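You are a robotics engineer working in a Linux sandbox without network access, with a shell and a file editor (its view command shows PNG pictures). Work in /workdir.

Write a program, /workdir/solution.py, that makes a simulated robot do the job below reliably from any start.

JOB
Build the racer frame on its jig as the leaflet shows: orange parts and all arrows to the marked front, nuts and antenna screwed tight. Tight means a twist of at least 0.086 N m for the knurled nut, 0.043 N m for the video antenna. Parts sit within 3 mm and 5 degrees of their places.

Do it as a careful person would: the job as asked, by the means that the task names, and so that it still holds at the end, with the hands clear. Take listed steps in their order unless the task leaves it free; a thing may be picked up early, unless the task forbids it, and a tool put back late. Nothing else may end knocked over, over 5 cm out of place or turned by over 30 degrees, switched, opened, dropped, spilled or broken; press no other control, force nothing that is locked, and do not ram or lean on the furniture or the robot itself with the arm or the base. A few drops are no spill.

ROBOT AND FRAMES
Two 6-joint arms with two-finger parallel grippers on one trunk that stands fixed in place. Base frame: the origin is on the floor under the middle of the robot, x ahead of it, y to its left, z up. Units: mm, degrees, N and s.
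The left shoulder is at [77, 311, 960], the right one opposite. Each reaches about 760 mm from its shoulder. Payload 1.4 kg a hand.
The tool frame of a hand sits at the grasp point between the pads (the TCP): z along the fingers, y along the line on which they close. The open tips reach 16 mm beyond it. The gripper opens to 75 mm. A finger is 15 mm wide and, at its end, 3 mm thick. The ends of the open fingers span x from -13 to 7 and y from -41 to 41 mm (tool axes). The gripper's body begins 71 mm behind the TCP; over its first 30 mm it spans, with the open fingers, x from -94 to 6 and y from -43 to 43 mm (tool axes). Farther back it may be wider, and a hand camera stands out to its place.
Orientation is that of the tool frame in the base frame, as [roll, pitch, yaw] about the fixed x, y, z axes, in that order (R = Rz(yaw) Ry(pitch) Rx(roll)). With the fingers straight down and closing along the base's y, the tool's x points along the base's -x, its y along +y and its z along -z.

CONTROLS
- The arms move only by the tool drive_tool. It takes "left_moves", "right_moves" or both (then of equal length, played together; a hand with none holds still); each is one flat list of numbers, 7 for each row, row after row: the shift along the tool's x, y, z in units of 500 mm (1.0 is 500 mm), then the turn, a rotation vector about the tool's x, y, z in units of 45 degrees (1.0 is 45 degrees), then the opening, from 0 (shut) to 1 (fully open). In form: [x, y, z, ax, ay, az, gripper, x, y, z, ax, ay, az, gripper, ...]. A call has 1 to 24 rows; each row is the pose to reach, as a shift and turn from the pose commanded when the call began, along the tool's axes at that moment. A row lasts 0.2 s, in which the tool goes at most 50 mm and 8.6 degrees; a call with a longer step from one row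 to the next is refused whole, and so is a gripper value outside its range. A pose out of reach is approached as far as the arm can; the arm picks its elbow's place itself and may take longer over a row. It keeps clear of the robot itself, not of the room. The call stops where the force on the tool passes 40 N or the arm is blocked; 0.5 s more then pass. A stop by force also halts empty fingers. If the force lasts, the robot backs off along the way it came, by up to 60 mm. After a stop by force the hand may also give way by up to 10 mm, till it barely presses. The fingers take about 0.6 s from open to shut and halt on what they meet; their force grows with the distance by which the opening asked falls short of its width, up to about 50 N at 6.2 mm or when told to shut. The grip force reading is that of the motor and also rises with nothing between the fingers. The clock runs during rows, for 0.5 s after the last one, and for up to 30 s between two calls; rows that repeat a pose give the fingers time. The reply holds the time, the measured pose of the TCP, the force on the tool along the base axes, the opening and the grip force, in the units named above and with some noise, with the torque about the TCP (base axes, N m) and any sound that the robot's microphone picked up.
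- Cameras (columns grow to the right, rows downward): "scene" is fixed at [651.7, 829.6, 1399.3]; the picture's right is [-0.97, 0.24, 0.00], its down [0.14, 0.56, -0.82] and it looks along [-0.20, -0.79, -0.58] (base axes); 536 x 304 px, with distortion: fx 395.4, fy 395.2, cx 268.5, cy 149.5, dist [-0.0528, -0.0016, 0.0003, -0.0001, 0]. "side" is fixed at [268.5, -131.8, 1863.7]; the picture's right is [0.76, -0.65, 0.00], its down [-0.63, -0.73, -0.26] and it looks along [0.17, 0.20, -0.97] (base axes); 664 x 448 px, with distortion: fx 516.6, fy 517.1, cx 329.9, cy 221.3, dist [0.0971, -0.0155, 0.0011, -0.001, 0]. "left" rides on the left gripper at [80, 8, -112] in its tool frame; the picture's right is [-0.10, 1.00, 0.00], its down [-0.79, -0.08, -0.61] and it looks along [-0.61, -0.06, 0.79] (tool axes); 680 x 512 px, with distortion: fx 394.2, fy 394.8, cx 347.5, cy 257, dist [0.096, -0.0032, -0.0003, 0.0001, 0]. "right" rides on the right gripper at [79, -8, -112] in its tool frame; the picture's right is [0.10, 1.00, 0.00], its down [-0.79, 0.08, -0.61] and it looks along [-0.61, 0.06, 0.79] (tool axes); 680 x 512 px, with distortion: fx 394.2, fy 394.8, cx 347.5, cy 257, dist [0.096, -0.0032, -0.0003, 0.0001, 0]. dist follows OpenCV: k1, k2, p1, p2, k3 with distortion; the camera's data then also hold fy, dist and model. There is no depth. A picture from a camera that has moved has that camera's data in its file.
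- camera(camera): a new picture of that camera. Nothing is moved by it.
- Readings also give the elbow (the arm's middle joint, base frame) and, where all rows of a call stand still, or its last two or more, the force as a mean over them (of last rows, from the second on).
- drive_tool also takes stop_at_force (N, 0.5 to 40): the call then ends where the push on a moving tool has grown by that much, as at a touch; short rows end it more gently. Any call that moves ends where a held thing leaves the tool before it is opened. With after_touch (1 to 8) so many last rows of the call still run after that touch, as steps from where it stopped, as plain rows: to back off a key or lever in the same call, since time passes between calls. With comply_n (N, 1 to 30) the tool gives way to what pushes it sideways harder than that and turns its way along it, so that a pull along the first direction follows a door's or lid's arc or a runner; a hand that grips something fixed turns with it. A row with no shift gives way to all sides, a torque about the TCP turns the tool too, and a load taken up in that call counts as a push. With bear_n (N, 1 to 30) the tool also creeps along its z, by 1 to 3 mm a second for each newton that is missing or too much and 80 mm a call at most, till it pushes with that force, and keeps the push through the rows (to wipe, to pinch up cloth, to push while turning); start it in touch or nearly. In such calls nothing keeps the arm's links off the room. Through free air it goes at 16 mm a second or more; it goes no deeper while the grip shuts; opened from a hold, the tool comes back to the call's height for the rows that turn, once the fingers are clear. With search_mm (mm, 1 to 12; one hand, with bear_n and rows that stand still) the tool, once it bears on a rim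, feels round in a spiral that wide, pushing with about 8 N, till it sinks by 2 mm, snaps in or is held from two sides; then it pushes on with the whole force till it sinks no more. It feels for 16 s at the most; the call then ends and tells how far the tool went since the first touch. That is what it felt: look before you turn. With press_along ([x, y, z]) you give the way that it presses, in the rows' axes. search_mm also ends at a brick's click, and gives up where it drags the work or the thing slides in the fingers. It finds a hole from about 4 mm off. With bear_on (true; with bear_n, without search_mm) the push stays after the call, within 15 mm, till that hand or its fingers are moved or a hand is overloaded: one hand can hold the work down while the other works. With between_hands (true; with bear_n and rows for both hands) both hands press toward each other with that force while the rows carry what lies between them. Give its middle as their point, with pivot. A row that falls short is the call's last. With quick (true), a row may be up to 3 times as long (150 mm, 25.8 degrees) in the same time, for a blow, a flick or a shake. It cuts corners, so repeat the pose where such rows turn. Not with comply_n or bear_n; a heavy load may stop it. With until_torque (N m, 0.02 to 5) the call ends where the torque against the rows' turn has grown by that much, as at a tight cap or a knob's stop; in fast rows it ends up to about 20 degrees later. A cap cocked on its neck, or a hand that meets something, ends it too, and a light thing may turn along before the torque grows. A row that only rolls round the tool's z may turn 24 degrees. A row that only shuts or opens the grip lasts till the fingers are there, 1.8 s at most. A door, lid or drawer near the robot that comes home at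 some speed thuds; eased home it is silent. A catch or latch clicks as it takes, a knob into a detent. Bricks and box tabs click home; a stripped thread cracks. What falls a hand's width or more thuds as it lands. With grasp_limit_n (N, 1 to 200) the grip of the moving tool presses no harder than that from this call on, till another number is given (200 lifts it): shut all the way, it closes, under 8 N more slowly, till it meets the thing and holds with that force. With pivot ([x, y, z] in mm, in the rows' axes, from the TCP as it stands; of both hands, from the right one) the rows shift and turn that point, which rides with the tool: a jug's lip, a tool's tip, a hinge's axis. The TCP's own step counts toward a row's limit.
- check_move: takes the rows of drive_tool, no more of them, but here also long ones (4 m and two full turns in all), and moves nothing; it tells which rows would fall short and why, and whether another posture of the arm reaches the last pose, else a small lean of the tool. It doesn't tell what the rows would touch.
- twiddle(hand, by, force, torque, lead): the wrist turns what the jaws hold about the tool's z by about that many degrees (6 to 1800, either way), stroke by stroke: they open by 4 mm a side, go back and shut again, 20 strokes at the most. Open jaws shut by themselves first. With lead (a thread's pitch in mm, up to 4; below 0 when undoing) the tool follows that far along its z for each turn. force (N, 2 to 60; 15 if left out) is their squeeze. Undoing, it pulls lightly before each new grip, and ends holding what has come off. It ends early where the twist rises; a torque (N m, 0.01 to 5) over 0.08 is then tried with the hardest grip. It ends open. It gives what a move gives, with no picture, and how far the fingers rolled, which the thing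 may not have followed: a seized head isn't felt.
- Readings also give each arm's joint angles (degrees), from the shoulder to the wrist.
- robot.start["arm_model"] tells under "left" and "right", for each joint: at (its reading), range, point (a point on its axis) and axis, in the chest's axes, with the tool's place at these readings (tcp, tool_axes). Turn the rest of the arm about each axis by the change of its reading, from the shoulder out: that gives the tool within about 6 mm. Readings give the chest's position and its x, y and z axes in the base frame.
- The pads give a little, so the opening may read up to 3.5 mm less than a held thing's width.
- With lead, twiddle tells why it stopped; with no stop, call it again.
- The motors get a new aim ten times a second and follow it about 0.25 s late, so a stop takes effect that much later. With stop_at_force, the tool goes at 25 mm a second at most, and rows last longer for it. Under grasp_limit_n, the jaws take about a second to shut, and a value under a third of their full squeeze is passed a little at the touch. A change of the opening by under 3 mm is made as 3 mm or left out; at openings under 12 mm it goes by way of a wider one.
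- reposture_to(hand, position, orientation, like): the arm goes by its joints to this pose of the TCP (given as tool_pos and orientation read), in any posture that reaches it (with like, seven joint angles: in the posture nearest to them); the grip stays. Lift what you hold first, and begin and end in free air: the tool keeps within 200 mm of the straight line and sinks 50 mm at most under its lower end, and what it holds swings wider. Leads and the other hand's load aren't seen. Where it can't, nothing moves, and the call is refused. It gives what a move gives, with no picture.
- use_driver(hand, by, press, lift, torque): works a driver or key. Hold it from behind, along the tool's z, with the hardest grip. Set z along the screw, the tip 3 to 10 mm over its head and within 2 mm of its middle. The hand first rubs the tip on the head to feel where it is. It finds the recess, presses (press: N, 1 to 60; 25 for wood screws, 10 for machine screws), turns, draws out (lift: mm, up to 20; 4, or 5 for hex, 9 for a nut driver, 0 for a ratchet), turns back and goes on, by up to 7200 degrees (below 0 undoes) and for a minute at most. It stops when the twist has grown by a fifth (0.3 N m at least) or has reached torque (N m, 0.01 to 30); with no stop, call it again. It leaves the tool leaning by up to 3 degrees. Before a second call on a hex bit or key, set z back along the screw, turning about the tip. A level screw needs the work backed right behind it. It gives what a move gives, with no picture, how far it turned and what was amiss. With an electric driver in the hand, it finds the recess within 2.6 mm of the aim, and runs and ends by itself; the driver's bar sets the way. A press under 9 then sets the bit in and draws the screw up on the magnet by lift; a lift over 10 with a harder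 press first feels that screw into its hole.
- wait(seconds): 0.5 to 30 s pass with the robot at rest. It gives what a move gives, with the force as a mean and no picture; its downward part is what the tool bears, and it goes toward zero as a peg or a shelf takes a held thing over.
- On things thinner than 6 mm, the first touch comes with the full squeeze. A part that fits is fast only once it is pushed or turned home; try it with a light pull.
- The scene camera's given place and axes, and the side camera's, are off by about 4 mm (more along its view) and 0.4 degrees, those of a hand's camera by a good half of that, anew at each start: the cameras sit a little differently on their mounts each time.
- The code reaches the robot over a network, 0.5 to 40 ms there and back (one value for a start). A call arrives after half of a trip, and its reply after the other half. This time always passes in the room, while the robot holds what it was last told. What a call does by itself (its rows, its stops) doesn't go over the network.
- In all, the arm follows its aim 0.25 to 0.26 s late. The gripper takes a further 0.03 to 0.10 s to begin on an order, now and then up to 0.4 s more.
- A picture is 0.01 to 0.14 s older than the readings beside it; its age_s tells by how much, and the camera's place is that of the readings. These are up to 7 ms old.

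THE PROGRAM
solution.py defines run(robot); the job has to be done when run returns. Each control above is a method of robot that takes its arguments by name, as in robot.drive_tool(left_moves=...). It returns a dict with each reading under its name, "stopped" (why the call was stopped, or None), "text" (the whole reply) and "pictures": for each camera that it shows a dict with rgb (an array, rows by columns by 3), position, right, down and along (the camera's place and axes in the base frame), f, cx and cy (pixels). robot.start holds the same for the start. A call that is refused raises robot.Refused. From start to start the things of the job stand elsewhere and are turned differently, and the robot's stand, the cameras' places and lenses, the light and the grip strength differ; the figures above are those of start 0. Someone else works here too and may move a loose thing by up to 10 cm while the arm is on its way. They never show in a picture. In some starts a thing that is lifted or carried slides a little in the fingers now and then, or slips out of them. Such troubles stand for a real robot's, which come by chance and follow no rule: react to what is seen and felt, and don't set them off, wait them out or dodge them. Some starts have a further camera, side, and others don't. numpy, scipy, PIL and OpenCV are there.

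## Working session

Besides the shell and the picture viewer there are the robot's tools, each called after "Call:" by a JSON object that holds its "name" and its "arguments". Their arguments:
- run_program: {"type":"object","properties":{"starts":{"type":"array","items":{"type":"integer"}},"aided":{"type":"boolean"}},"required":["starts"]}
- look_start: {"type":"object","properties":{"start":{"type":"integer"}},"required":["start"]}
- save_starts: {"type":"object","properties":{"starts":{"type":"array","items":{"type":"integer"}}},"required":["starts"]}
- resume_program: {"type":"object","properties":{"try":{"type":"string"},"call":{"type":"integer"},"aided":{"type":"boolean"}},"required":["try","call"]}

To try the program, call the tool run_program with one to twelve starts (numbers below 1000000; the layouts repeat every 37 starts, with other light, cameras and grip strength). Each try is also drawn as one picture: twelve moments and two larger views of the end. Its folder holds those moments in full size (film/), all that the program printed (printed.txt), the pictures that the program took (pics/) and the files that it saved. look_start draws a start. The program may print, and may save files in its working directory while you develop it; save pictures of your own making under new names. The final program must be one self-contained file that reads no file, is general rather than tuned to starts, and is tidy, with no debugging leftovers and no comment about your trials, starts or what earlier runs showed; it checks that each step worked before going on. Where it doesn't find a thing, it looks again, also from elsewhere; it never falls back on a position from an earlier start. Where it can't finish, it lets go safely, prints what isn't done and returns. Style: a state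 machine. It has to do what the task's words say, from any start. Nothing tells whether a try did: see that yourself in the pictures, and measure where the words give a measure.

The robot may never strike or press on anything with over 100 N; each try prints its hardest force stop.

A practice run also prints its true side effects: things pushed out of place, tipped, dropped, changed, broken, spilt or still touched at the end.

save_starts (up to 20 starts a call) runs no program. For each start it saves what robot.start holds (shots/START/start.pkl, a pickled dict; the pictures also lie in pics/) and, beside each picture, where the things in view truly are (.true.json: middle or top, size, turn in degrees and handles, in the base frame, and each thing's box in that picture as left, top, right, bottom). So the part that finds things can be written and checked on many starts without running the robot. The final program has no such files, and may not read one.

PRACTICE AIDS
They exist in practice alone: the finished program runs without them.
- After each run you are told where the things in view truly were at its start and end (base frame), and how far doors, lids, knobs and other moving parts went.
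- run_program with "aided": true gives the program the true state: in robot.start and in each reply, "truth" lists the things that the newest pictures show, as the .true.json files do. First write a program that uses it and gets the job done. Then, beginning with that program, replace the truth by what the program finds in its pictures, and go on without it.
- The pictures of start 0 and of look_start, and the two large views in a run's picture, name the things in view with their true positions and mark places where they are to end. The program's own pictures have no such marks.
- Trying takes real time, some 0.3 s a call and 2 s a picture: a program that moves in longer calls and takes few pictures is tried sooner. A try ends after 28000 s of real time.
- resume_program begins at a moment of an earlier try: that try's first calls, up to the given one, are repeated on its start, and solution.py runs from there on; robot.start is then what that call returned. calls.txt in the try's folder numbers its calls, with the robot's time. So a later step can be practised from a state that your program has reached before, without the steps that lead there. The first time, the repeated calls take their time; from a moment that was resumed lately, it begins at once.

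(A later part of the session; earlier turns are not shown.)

```bash
cd /workdir; sed -n 560,1150p solution.py
```

```text
    """A pose in the camera's frame, to be fitted to the picture within a doubt (covariance).

    After the fit, share tells how much of its outline the picture shows, tint how well
    the colours agree, and exposed how much of it should be in sight at all.
    """

    def __init__(self, shape, T, doubt):
        self.shape = shape
        self.T = self.prior = T
        self.cov = self.doubt = doubt
        self.edges, self.spots = shape.edges[:0], shape.spots[:0]
        self.share = self.tint = self.exposed = 0.0
        self.evidence = None

    @property
    def quality(self):
        return self.share + 0.4 * self.tint

    def joined(self, others):
        """This guess and some others as one rigid thing."""
        whole = Guess(self.shape, self.T, self.doubt)
        whole.edges = np.vstack([self.edges] + [move_edges(g.edges[::2], inv(self.T) @ g.T) for g in others])
        whole.spots = np.vstack([self.spots] + [move_spots(g.spots[::3], inv(self.T) @ g.T) for g in others])
        return whole


def facing(edges, T):
    """The edge rows of a thing at T (camera frame) that are turned to the camera."""
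    sight = unit(edges[:, :3] - inv(T)[:3, 3])
    front1, front2 = ((sight * edges[:, k:k + 3]).sum(1) < 0 for k in (6, 9))
    keep = np.where(edges[:, 12] > 0, front1 != front2, front1 | front2)
    return edges[keep & (np.abs((sight * edges[:, 3:6]).sum(1)) < 0.985)]


def facing_spots(spots, T):
    return spots[(unit(spots[:, :3] - inv(T)[:3, 3]) * spots[:, 3:6]).sum(1) < -0.12]


class View:
    """One picture with its lens, and the means to find edge models in it."""

    BINS = 8

    def __init__(self, picture):
        self.rgb = np.ascontiguousarray(picture["rgb"])
        self.height, self.width = self.rgb.shape[:2]
        self.focal = np.array([picture["f"], picture.get("fy", picture["f"])])
        self.centre = np.array([picture["cx"], picture["cy"]])
        self.dist = np.asarray(picture.get("dist", np.zeros(5)), float)
        axes = np.column_stack([picture["right"], picture["down"], picture["along"]])
        u, _, vt = np.linalg.svd(axes)
        self.given = pose(picture["position"], u @ vt)
        self.smooth = cv2.GaussianBlur(self.rgb.astype(np.float32), (0, 0), 0.7)
        self.fingers, self.balls = [], np.zeros((0, 4))
        self._maps = {}
        self._colours = None
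        steps = np.linalg.norm(self.smooth[2::3, 2::3] - self.smooth[:-2:3, :-2:3], axis=2)
        self.grain = max(1.0, float(np.percentile(steps, 35)))

    def project(self, points):
        depth = np.maximum(points[..., 2], 1.0)
        x, y = np.clip(points[..., 0] / depth, -2, 2), np.clip(points[..., 1] / depth, -2, 2)
        k1, k2, p1, p2 = self.dist[:4]
        r = x * x + y * y
        gain = 1 + r * (k1 + k2 * r)
        u = x * gain + 2 * p1 * x * y + p2 * (r + 2 * x * x)
        v = y * gain + 2 * p2 * x * y + p1 * (r + 2 * y * y)
        return np.stack([u, v], -1) * self.focal + self.centre

    def rays(self, pixels):
        K = np.array([[self.focal[0], 0, self.centre[0]], [0, self.focal[1], self.centre[1]], [0, 0, 1]])
        flat = cv2.undistortPoints(np.asarray(pixels, float).reshape(-1, 1, 2), K, self.dist)[:, 0]
        return np.column_stack([flat, np.ones(len(flat))])

    def within(self, points, border=4):
        uv = self.project(points)
        return ((points[..., 2] > 30) & (uv[..., 0] > border) & (uv[..., 0] < self.width - border)
                & (uv[..., 1] > border) & (uv[..., 1] < self.height - border))

    def uncovered(self, points, bodies):
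        keep = self.within(points) & ~behind_balls(points, self.balls)
        keep[keep] = ~hidden(points[keep], self.fingers, 0.8)
        keep[keep] = ~hidden(points[keep], bodies)
        return keep

    def sight(self, guess, bodies):
        """Picks the edges and spots of a guess that this picture should show."""
        T = guess.T
        edges, spots = facing(guess.shape.edges, T), facing_spots(guess.shape.spots, T)
        rows = np.vstack([edges[:, :3], spots[:, :3]])
        own = self.within(apply(T, rows))
        if own.any():
            own = ~hidden(apply(T, rows), [(guess.shape, T)])
        keep = own.copy()
        keep[own] = self.uncovered(apply(T, rows[own]), bodies)
        guess.edges, guess.spots = edges[keep[:len(edges)]], spots[keep[len(edges):]]
        guess.exposed = len(guess.edges) / max(1, own[:len(edges)].sum())

    def outline(self, edges, T):
        """Pixels of the edge rows, and their unit normals in the picture."""
        points = apply(T, edges[:, :3])
        uv = self.project(points)
        along = unit(self.project(points + 0.1 * edges[:, 3:6] @ T[:3, :3].T) - uv)
        return uv, along[:, ::-1] * [1, -1]

    def contrast(self, step, brightness):
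        return step / (self.grain + 0.03 * brightness + 1.0)

    def edge_map(self, blur):
        """For each direction, how near each pixel is to such an edge; clutter counts less from afar."""
        if 0 not in self._maps:
            gx, gy = (cv2.Sobel(self.smooth, cv2.CV_32F, *d, scale=0.25) for d in ((1, 0), (0, 1)))
            ones = np.ones((1, 3), np.float32)
            xx, yy, xy = (cv2.transform(g, ones) for g in (gx * gx, gy * gy, gx * gy))
            size, angle = cv2.cartToPolar(xx - yy, 2 * xy)
            strength = self.contrast(np.sqrt(size), cv2.transform(self.smooth, ones / 3))
            strength = np.clip((strength - 1.2) / 3.5, 0, 1)
            maps = [strength * np.clip(np.cos(angle - np.float32(2 * math.pi * k / self.BINS)), 0, 1) ** 2
                    for k in range(self.BINS)]
            self._maps[0] = (255 * np.array(maps)).astype(np.uint8)
        if blur not in self._maps:
            disc = cv2.getStructuringElement(cv2.MORPH_ELLIPSE, (2 * blur - 1,) * 2)
            maps = np.array([cv2.blur(cv2.dilate(m, disc), (2 * blur + 1,) * 2) for m in self._maps[0]])
            if blur > 4:
                maps = np.clip(maps - np.float32(0.7) * maps.mean(0, dtype=np.float32), 0, 255).astype(np.uint8)
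            self._maps[blur] = maps
        return self._maps[blur]

    def lookup(self, maps, layer, uv):
        u = np.clip(uv[..., 0] + 0.5, 0, self.width - 1).astype(np.int32)
        v = np.clip(uv[..., 1] + 0.5, 0, self.height - 1).astype(np.int32)
        return maps[layer, v, u] / np.float32(255)

    def layers(self, edges, T):
        normal = self.outline(edges, T)[1]
        return np.round(np.arctan2(normal[:, 1], normal[:, 0]) / math.pi * self.BINS).astype(int) % self.BINS

    def sweep(self, shape, T, shifts, blur):
        """Agreement with the picture of a thing at T, slid by each of some pixel shifts."""
        edges, spots = thin(facing(shape.edges, T), 110), thin(facing_spots(shape.spots, T), 50)
        at_edges, at_spots = (self.project(apply(T, rows[:, :3])) + shifts[:, None] for rows in (edges, spots))
        return (self.lookup(self.edge_map(blur), self.layers(edges, T), at_edges).mean(1)
                + self.lookup(self.colours(), spots[:, 6].astype(int), at_spots).mean(1))

    def peaks(self, colour, radius, most):
        """The middles of the strongest patches of a colour that are about so many pixels wide."""
        small = cv2.resize(self.colours()[colour], None, fx=0.5, fy=0.5, interpolation=cv2.INTER_AREA)
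        dense = cv2.GaussianBlur(small.astype(np.float32), (0, 0), max(0.7, radius / 4))
        size = 2 * max(1, int(radius / 2)) + 1
        v, u = np.nonzero((dense >= cv2.dilate(dense, np.ones((size, size)))) & (dense > 28))
        order = np.argsort(-dense[v, u])[:400]
        return self.distinct(2.0 * np.column_stack([u, v])[order] + 0.5, np.eye(2), radius, most).reshape(-1, 2)

    def scores(self, edges, spots, T, twists, blur):
        """Agreement with the picture of the poses T * twists."""
        w = twists[:, 3:]
        angle = np.linalg.norm(w, axis=1)[:, None, None] + 1e-9
        K = np.cross(np.eye(3), w[:, None, :]) / angle
        R = (T[:3, :3] @ (np.eye(3) + np.sin(angle) * K + (1 - np.cos(angle)) * K @ K)).astype(np.float32)
        t = apply(T, twists[:, :3]).astype(np.float32)[:, None]

        def pixels(rows):
            return self.project(rows[:, :3].astype(np.float32) @ R.transpose(0, 2, 1) + t)

        score = self.lookup(self.edge_map(blur), self.layers(edges, T), pixels(edges)).mean(1)
        if len(spots):
            tint = self.lookup(self.colours(), spots[:, 6].astype(int), pixels(spots)).mean(1)
            score = score + tint * min(1, 0.15 * blur + 0.2)
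        return score

    def search(self, edges, spots, T, cov, count=600, keep=3):
        """The best few poses within a covariance, from rounds of ever finer random tries."""
        cells = np.column_stack([self.project(apply(T, edges[:, :3])) // 9, self.layers(edges, T) // 2])
        sparse = thin(edges[np.sort(np.unique(cells, axis=0, return_index=True)[1])], 160)
        edges, spots = thin(edges, 160), thin(spots, 60)
        root = np.linalg.cholesky(cov)
        J = self.jacobian(edges, T, None).reshape(-1, 6)
        reach = math.sqrt(np.mean((J @ root) ** 2) * 6)
        precision = J.T @ J / len(J)
        white = RNG.standard_normal((count, 6))
        white[0] = 0
        blurs = [b for b in (16, 8, 4, 2, 1) if b <= max(1, reach / 1.5)]
        for blur in blurs + [1]:
            value = np.concatenate([self.scores(sparse if blur > 4 else edges, spots, T, w @ root.T, blur)
                                    for w in np.array_split(white, 1 + len(white) // 600)])
            order = np.argsort(-value + 0.002 * (white ** 2).sum(1))
            best = self.distinct(white[order], root.T @ precision @ root, blur, 12)
            local = np.linalg.cholesky(np.linalg.inv(4 * np.eye(6) + 3 * root.T @ precision @ root / blur ** 2))
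            white = np.vstack([best, np.repeat(best, 30, 0) + RNG.standard_normal((30 * len(best), 6)) @ local.T])
        return [T @ untwist(root @ w) for w in self.distinct(best, root.T @ precision @ root, 2, keep)]

    @staticmethod
    def distinct(ranked, metric, pixels, most):
        chosen = []
        while len(ranked) and len(chosen) < most:
            chosen.append(ranked[0])
            d = ranked - ranked[0]
            ranked = ranked[((d @ metric) * d).sum(1) > (0.7 * pixels) ** 2]
        return np.array(chosen)

    def jacobian(self, edges, T, normal):
        """Pixel motion of the edge rows for a twist of T: along normals, or both ways."""
        if normal is None:
            return np.stack([self.jacobian(edges, T, np.tile(n, (len(edges), 1))) for n in np.eye(2)], 1)
        p = apply(T, edges[:, :3])
        depth = np.maximum(p[:, 2:], 1.0)
        g = np.column_stack([normal, -(normal * p[:, :2] / depth).sum(1)]) * self.focal[0] / depth @ T[:3, :3]
        return np.column_stack([g, np.cross(edges[:, :3], g)])

    def crossings(self, uv, normal, reach):
        """Where edges cross each normal within reach: offsets, and their strength (0 to 1)."""
        offsets = np.arange(-reach - 2, reach + 3)
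        profile = 0
        for side in (-1.2, 0, 1.2):
            at = (uv + side * normal[:, ::-1] * [1, -1])[:, None] + offsets[:, None] * normal[:, None]
            profile = profile + cv2.remap(self.smooth, at.astype(np.float32), None, cv2.INTER_LINEAR,
                                          borderMode=cv2.BORDER_REPLICATE) / 3
        step = np.linalg.norm(profile[:, 2:] - profile[:, :-2], axis=2)
        a, b, c = step[:, :-2], step[:, 1:-1], step[:, 2:]
        strength = np.clip((self.contrast(b, profile[:, 2:-2].mean(2)) - 1.0) / 3.5, 0, 1)
        strength *= (b >= a) & (b > c)
        return offsets[2:-2] + np.clip((c - a) / (2 * (2 * b - a - c) + 1e-6), -0.5, 0.5), strength

    def matches(self, edges, T, scale):
        """For each edge row: its normal, the way to the likeliest edge, and a weight."""
        uv, normal = self.outline(edges, T)
        offset, strength = self.crossings(uv, normal, int(2 * scale) + 2)
        weight = strength / (1 + (offset / scale) ** 2) ** 2
        i = np.arange(len(uv)), weight.argmax(1)
        offset, weight = offset[i], weight[i]
        if scale < 2 and len(uv) > 4:
            found = uv + offset[:, None] * normal
            rivals = cKDTree(uv).query(found, 4)[1]
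            gaps = np.abs(((found[:, None] - uv[rivals]) * normal[rivals]).sum(2))
            parallel = np.abs((normal[rivals] * normal[:, None]).sum(2)) > 0.97
            close = np.linalg.norm(found[:, None] - uv[rivals], axis=2) < 4
            weight = weight * ~(parallel & close & (gaps < np.abs(offset)[:, None] - 0.4)).any(1)
        return normal, offset, weight

    def refine(self, guess, scales):
        """Moves a guess onto the picture's edges, against its prior."""
        edges = thin(guess.edges, 500)
        if len(edges) < 6:
            return
        stiffness, trust = np.linalg.inv(guess.doubt), 4 / max(2.0, len(edges) / 80)
        for scale in scales:
            normal, offset, weight = self.matches(edges, guess.T, scale)
            strength = weight * (1 + (offset / scale) ** 2) ** 2
            J = self.jacobian(edges, guess.T, normal)
            away, step = twist(inv(guess.prior) @ guess.T), np.zeros(6)
            for _ in range(4):
                weight = trust * strength / (1 + ((offset - J @ step) / scale) ** 2) ** 2
                information = J.T @ (J * weight[:, None])
                step = np.linalg.solve(information + stiffness, J.T @ (weight * offset) - stiffness @ away)
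            guess.T = guess.T @ untwist(step)
        guess.cov = np.linalg.inv(information + stiffness)
        guess.evidence = information, J.T @ (weight * (offset - J @ step))
        guess.share = float(np.mean(np.sqrt(strength) * (np.abs(offset - J @ step) < 1.1)))
        if len(guess.spots):
            uv = self.project(apply(guess.T, guess.spots[:, :3]))
            guess.tint = float(self.lookup(self.colours(), guess.spots[:, 6].astype(int), uv).mean())

    def testimony(self, guess):
        """What a fit tells of its pose (information, pull), allowing for its edges' common bias."""
        points = apply(guess.T, guess.edges[:, :3])
        middle = points.mean(0)
        ray, distance = unit(middle), norm(middle)
        across = unit(np.cross([0, 1, 0], ray))
        axes = np.column_stack([across, np.cross(ray, across), ray])
        size = 1 + np.linalg.det(np.cov((points @ axes[:, :2]).T) + np.eye(2)) ** 0.25
        bias = 0.05 + 0.2 * distance / self.focal[0]
        common = spread(bias * np.array([1, 1, distance / size]), bias / size / DEG * np.array([1.5, 1.5, 0.7]))
        information, pull = (0.5 * part for part in guess.evidence)
        damping = np.linalg.inv(np.eye(6) + information @ carry(common, inv(guess.T) @ pose(middle, axes)))
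        return damping @ information, damping @ pull

    def locate(self, guess, bodies, count=500, keep=2, cov=None):
        """Searches and fits a guess, within its own doubt or another covariance."""
        cov = guess.doubt if cov is None else cov
        if len(guess.edges) < 12:
            return guess
        tries = []
        for T in self.search(guess.edges, guess.spots, guess.T, cov, count, keep):
            trial = Guess(guess.shape, guess.T, cov)
            trial.T, trial.edges, trial.spots, trial.exposed = T, guess.edges, guess.spots, guess.exposed
            if bodies is not None:
                self.sight(trial, bodies)
            self.refine(trial, (2.0, 1.2, 0.8))
            away = twist(inv(trial.prior) @ trial.T)
            tries.append((trial.quality - 0.002 * away @ np.linalg.solve(cov, away), trial))
        return max(tries, key=lambda t: t[0])[1]

    def colours(self):
        if self._colours is None:
            self._colours = colour_maps(self.smooth.astype(np.uint8))
        return self._colours


# ---------------------------------------------------------------- the arms

UPPER, FORE, ELBOW_BEND, WRIST, SHOULDER_OUT = 264.0, 252.2, 13.77 * DEG, 74.0, 20.0
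TCP_FROM_WRIST = np.array([44.0, 0.0, 166.3])
DOWN = np.diag([-1.0, 1.0, -1.0])
LOWEST = np.array([-140, -88, 30, -88, -88, -118]) * DEG
HIGHEST = np.array([140, 118, 175, 88, 88, 118]) * DEG
OPEN = 75.0
SLAB_FRONT, SLAB_TOP, SLAB_BOTTOM, PEDESTAL = 100.0, -110.0, -160.0, 45.0
HAND_BALLS = np.array([(-44, 0, -175, 48), (-44, 0, -130, 48), (30, 0, -122, 28), (76, 0, -120, 30)], float)


def hand_pose(point, yaw, tilt):
    """The tool at a point: its fingers lean forward by tilt, and forward is at yaw."""
    return pose(point) @ turn(y=-tilt, z=yaw) @ pose(R=DOWN)


def forward(q):
    """Tool pose in the shoulder's frame, its Jacobian (tool frame) and the joints' loads."""
    swing = turn(z=q[0] / DEG)[:3, :3]
    out, across = swing[:, 0], swing[:, 1]
    pitch = q[1] + q[2] + q[3] - math.pi
    shoulder = SHOULDER_OUT * out
    elbow = shoulder + UPPER * (math.sin(q[1]) * out + math.cos(q[1]) * UP)
    fore = q[1] + q[2] - ELBOW_BEND
    wrist = elbow + FORE * (math.sin(fore) * out + math.cos(fore) * UP)
    link = swing @ rotation([0, pitch, 0])
    centre = wrist - WRIST * link[:, 2]
    R = link @ rotation([q[4], 0, 0]) @ rotation([0, 0, q[5]]) @ DOWN
    tcp = centre + R @ TCP_FROM_WRIST
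    points = np.array([0 * UP, shoulder, elbow, wrist, centre, centre])
    axes = np.array([UP, across, across, across, link[:, 0], -R[:, 2]])
    J = np.vstack([R.T @ np.cross(axes, tcp - points).T, R.T @ axes.T])
    masses = np.array([0, 1.2, 1.0, 0.4, 0.4, 0.7])
    middles = np.array([shoulder, (shoulder + elbow) / 2, (elbow + wrist) / 2, (wrist + centre) / 2,
                        centre, tcp + R @ [-40, 0, -90]])
    levers = np.cumsum((masses[:, None] * middles)[::-1], 0)[::-1] - np.cumsum(masses[::-1])[::-1, None] * points
    return pose(tcp, R), J, (np.cross(levers, -0.00981 * UP) * axes).sum(1)


def backward(T, least_bend=0.0):
    """Joint angles for tool poses in the shoulder's frame, and the degrees left to any limit."""
    R = T[..., :3, :3] @ DOWN
    centre = T[..., :3, 3] - T[..., :3, :3] @ TCP_FROM_WRIST
    swing = np.arctan2(centre[..., 1], centre[..., 0])
    c, s = np.cos(swing)[..., None], np.sin(swing)[..., None]
    out, across = c * R[..., 0, :] + s * R[..., 1, :], c * R[..., 1, :] - s * R[..., 0, :]
    pitch = np.arctan2(out[..., 2], R[..., 2, 2])
    u = np.hypot(centre[..., 0], centre[..., 1]) + WRIST * np.sin(pitch) - SHOULDER_OUT
    z = centre[..., 2] + WRIST * np.cos(pitch)
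    cosine = (u * u + z * z - UPPER ** 2 - FORE ** 2) / (2 * UPPER * FORE)
    bend = np.arccos(np.clip(cosine, -1, math.cos(least_bend)))
    upper = np.arctan2(u, z) - np.arctan2(FORE * np.sin(bend), UPPER + FORE * np.cos(bend))
    elbow = bend + ELBOW_BEND
    q = np.stack([swing, upper, elbow, pitch + math.pi - upper - elbow,
                  -np.arcsin(np.clip(across[..., 2], -1, 1)), np.arctan2(across[..., 0], across[..., 1])], -1)
    room = np.minimum(q - LOWEST, HIGHEST - q).min(-1) / DEG
    return q, room - 100 * np.maximum(cosine - 1, 0)


MADE_UP = DOWN @ forward(backward(hand_pose((400, 0, -100), 0, 0))[0])[1][:3]


def offset_effect(q):
    """How zero errors of the joints turn the true joints in a posture.

    The robot makes up for the shift that they give the tool in the middle of its room, by a linear step.
    """
    T, J, _ = forward(q)
    J = J * [[1], [1], [1], [200], [200], [200]]
    return np.eye(6) - J.T @ np.linalg.solve(J @ J.T + 16 * np.eye(6), np.vstack([T[:3, :3].T @ MADE_UP, np.zeros((3, 6))]))


def body_gap(T):
    """For tool poses in the shoulder's frame, the hand's gap to the slab and the pedestal under the arm."""
    x, y, z = np.moveaxis(T[..., :3, :3] @ HAND_BALLS[:, :3].T + T[..., :3, 3:], -2, 0)
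    slab = np.hypot(np.maximum(x - SLAB_FRONT, 0), np.maximum(np.maximum(z - SLAB_TOP, SLAB_BOTTOM - z), 0))
    return (np.minimum(slab, np.hypot(x, y) - PEDESTAL) - HAND_BALLS[:, 3]).min(-1)


def tool_reading(reply, hand):
    return pose(reply[hand + "_tool_pos"]) @ turn(*reply[hand + "_orientation"])


def between(A, B, mm, degrees):
    """Poses from A (left out) to B, in steps of at most that length and turn."""
    count = max(1, math.ceil(max(norm(B[:3, 3] - A[:3, 3]) / mm, angle_between(A, B) / degrees)))
    return [blend(A, B, (i + 1) / count) for i in range(count)]


def hand_distance(points, opening):
    """Rough signed distance of points (tool frame) from the hand with its camera."""
    x, y, z = points[..., 0], np.abs(points[..., 1]), points[..., 2]

    def box(*sides):
        sides = np.array(sides)
        return np.sqrt((np.maximum(sides, 0) ** 2).sum(0)) + np.minimum(sides.max(0), 0)

    back = np.interp(z, (-71, -55, -40, -20, 0, 16), (-94, -72, -50, -31, -16, -4))
    outer = np.interp(z, (-71, -45, -28, -8, 4, 16), (28, 21.5, 14, 7.2, 4.9, 3)) + opening / 2
    inner = np.interp(z, (-62, -8, 4), (3, 1, 0)) + opening / 2
    finger = box(np.maximum(x - 6.5, 0.78 * (back - x)), np.maximum(inner - y, 0.95 * (y - outer)),
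                 np.maximum(z - 16, -71 - z))
    body = box(np.abs(x + 42) - 53, y - max(46, opening / 2 + 28), np.abs(z + 84) - 22)
    wrist = box(np.abs(x + 50) - 48, y - 48, np.abs(z + 190) - 85)
    camera = box(np.abs(x - 45) - 50, y - 22, np.abs(z + 120) - 20)
    return np.minimum(np.minimum(finger, body), np.minimum(wrist, camera))


def hand_corners(opening):
    """The points of the hand that can come nearest to a flat top (tool frame)."""
    tip, body = opening / 2 + 3, max(46, opening / 2 + 28)
    side = [(6.5, tip, 16), (-4, tip, 16), (-95, body, -62), (11, body, -62), (95, 22, -100), (95, 22, -140)]
    return np.array(side + [(x, -y, z) for x, y, z in side])


class Trouble(Exception):
    """A step that did not work out."""


class Estimate:
    """Something whose errors have their block in the one covariance that all estimates share."""

    SIZE = 6

    def join(self, shared, first):
        self.shared, self.at = shared, slice(first, first + self.SIZE)

    @property
    def cov(self):
        return self.shared[self.at, self.at].copy()

    def loosen(self, cov):
        self.shared[self.at, self.at] += cov

    def forget(self, kept):
        """Keeps only a share of what is known about each error."""
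        self.shared[self.at] *= np.reshape(kept, (-1, 1))
        self.shared[:, self.at] *= kept


class Arm(Estimate):
    """One arm. Its readings are off; the pictures teach by how much.

    The errors are: joint offsets, joint flex under load, the shoulder's pose, the hand's
    pose, and a rest that holds only near the pose of the last picture.
    """

    SIZE = 30
    REST, ASTRAY = spread(0.6, 0.15), spread(6, 1.5)
    OFFSETS = np.array([0.7, 0.7, 0.7, 3.3, 2.0, 3.3]) * DEG
    FLEX, SAG = np.array([0, 0.06, 0.05, 0.3, 0.8, 0]) * DEG, np.array([0, 0, -2, 0, -DEG, 0])

    def __init__(self, robot, hand, board):
        start = robot.start
        self.robot, self.hand = robot, hand
        points = start["arm_model"][hand]["point"]
        chest = pose(start["chest position"], np.array(start["chest axes"]).T)
        self.shoulder = chest @ shift(points[0][0], points[0][1], points[1][2])
        self.stand = inv(board) @ self.shoulder
        self.rig = self.mount = inv(tool_reading(start, hand)) @ View(start["pictures"][hand]).given
        self.mount_cov = spread(2.8, 0.25)
        self.fingers = [finger_shape(1), finger_shape(-1)]
        self.errors = np.r_[np.zeros(6), self.FLEX, self.SAG, np.zeros(12)]
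        self.take(start)
        self.aim = self.pictured = self.read
        self.trim = np.zeros(6)
        self.grip = min(1.0, self.opening / OPEN)
        self.held = self.other = None
        self.stop = ""

    def join(self, shared, first):
        super().join(shared, first)
        self.loosen(block_diag(np.diag(self.OFFSETS ** 2), np.eye(6) * (0.3 * DEG) ** 2,
                               carry(spread(8, 0.6), inv(self.stand)), spread(0.4, 0.25), self.REST))

    def correct(self, step):
        self.errors = self.errors + step

    def age(self):
        """Lets the rest fade by the way gone since the last picture."""
        way = norm(self.read[:3, 3] - self.pictured[:3, 3]) + 3 * angle_between(self.read, self.pictured)
        fade = np.r_[np.ones(24), np.full(6, math.exp(-(way + min(4 * way, 6) + 1) / 200))]
        self.errors, self.pictured = self.errors * fade, self.read
        self.forget(fade)
        self.loosen(block_diag(np.zeros((24, 24)), (1 - fade[-1] ** 2) * self.REST))

    def take(self, reply):
        self.read = inv(self.shoulder) @ tool_reading(reply, self.hand)
        self.opening = reply[self.hand + "_gripper_width"]
        self.force = np.array(reply[self.hand + "_force"])
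        self.torque = np.array(reply[self.hand + "_torque"])

    def call(self, control, **arguments):
        try:
            reply = getattr(self.robot, control)(**arguments)
        except self.robot.Refused as refusal:
            raise Trouble(f"a move was refused: {refusal}") from refusal
        if self.hand + "_tool_pos" in reply:
            for arm in (self, self.other):
                arm.take(reply)
        return reply

    def _ends(self):
        e = self.errors
        return self.stand @ untwist(e[12:18]), untwist(e[18:24] + e[24:])

    def model(self, read):
        """The true pose for a reading, and how it changes with the errors."""
        q = backward(read)[0]
        effect = offset_effect(q)
        q = q + effect @ self.errors[:6]
        load = forward(q)[2]
        T, J, _ = forward(q + self.errors[6:12] * load)
        stand, hand = self._ends()
        return stand @ T @ hand, np.hstack([J @ effect, J * load, adjoint(inv(T)), np.eye(6), np.eye(6)])

    def true(self, read):
        return self.model(read)[0]

    @property
    def tool(self):
        return self.true(self.read)

    def joints(self, tools):
        """Rough joint readings for true poses, and the degrees left to any limit or the robot's body."""
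        stand, hand = self._ends()
        local = pose(MADE_UP @ self.errors[:6]) @ inv(stand) @ tools @ inv(hand)
        q, room = backward(local)
        q = q - self.errors[:6] - self.errors[6:12] * [0, 6, 4, 0.5, 0, 0]
        left = np.minimum(np.minimum(q - LOWEST, HIGHEST - q).min(-1) / DEG, self.elbow_room(q))
        return q, np.minimum(np.where(room < -12, np.minimum(room, left), left), (body_gap(local) - 18) / 2.5)

    def elbow_room(self, q):
        """The degrees by which the elbow may still straighten; a large made-up shift goes wrong on a stretched arm."""
        x, y, _ = -MADE_UP @ self.errors[:6]
        outward = x * np.cos(q[..., 0]) + y * np.sin(q[..., 0])
        return (q[..., 2] - LOWEST[2]) / DEG - 0.9 * np.maximum(np.abs(outward + 3) - 6, 0)

    def reading(self, tool):
        """The pose to command for a true pose, or for the nearest one that the elbow allows."""
        aim = tool
        for _ in range(3):
            q = self.joints(aim)[0]
            bend = q[2] - ELBOW_BEND - (self.elbow_room(q) + 3) * DEG
            read = forward(backward(forward(q)[0], bend)[0])[0]
            aim = aim @ inv(self.true(read)) @ tool
        return read

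    def balls(self, tools, opening):
        """For each true pose, the balls (middle, radius) that hold the arm; the last four hold the fingers."""
        stand, hand = self._ends()
        q = backward(inv(stand) @ tools @ inv(hand))[0][:, :, None]
        out = np.hstack([np.cos(q[:, 0]), np.sin(q[:, 0]), 0 * q[:, 0]])
        fore = q[:, 1] + q[:, 2] - ELBOW_BEND
        upper, lower = (mm * (np.sin(a) * out + np.cos(a) * UP) for mm, a in ((UPPER, q[:, 1]), (FORE, fore)))
        links = [SHOULDER_OUT * out + u * upper + v * lower
                 for u, v in ((0.5, 0), (0.75, 0), (1, 0), (1, 0.25), (1, 0.5), (1, 0.75), (1, 1))]
        half = opening / 2
        pairs = [(-68, 14 + half / 2, -84, 38), (-16, 14 + half / 2, -84, 38), (-28, half + 9, -45, 30), (-9, half + 3, -6, 21)]
        own = np.vstack([HAND_BALLS, [(x, side * y, z, r) for x, y, z, r in pairs for side in (1, -1)]])
        middles = np.concatenate([apply(stand, np.stack(links, 1)),
                                  own[:, :3] @ tools[:, :3, :3].transpose(0, 2, 1) + tools[:, None, :3, 3]], 1)
        return np.dstack([middles, middles[..., 0] * 0 + np.r_[[50] * len(links), own[:, 3]]])

    def spacing(self, tools, opening, others=None):
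        """For each true pose, the gap to the other arm as it stands, or in some poses."""
        return self.gaps(tools, opening, others)[0].min((1, 2))

    def gaps(self, tools, opening, others=None):
        """The gaps and the ways from each ball of the other arm to each of this one."""
        other = self.other
        theirs = other.balls(other.tool[None] if others is None else others, other.opening + 6).reshape(-1, 4)
        ours = self.balls(np.array(tools), opening)[:, :, None]
        ways = ours[..., :3] - theirs[:, :3]
        return np.linalg.norm(ways, axis=-1) - ours[..., 3] - theirs[:, 3], ways

    def finger_bodies(self, tool, opening=None):
        half = (opening or self.opening) / 2
        return [(shape, tool @ shift(y=side * half)) for shape, side in zip(self.fingers, (1, -1))]

    def picture(self):
        view = View(self.call("camera", camera=self.hand)["pictures"][self.hand])
        if self.mount_cov is not None:
            self.calibrate(view)
        return view

    def calibrate(self, view):
        """Finds where the camera sits on the hand, from the fingers' edges."""
        jaws = Shape()
        for shape, T in self.finger_bodies(np.eye(4)):
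            jaws.add(shape, T)
        guess = Guess(jaws, inv(self.rig), carry(self.mount_cov, self.rig))
```

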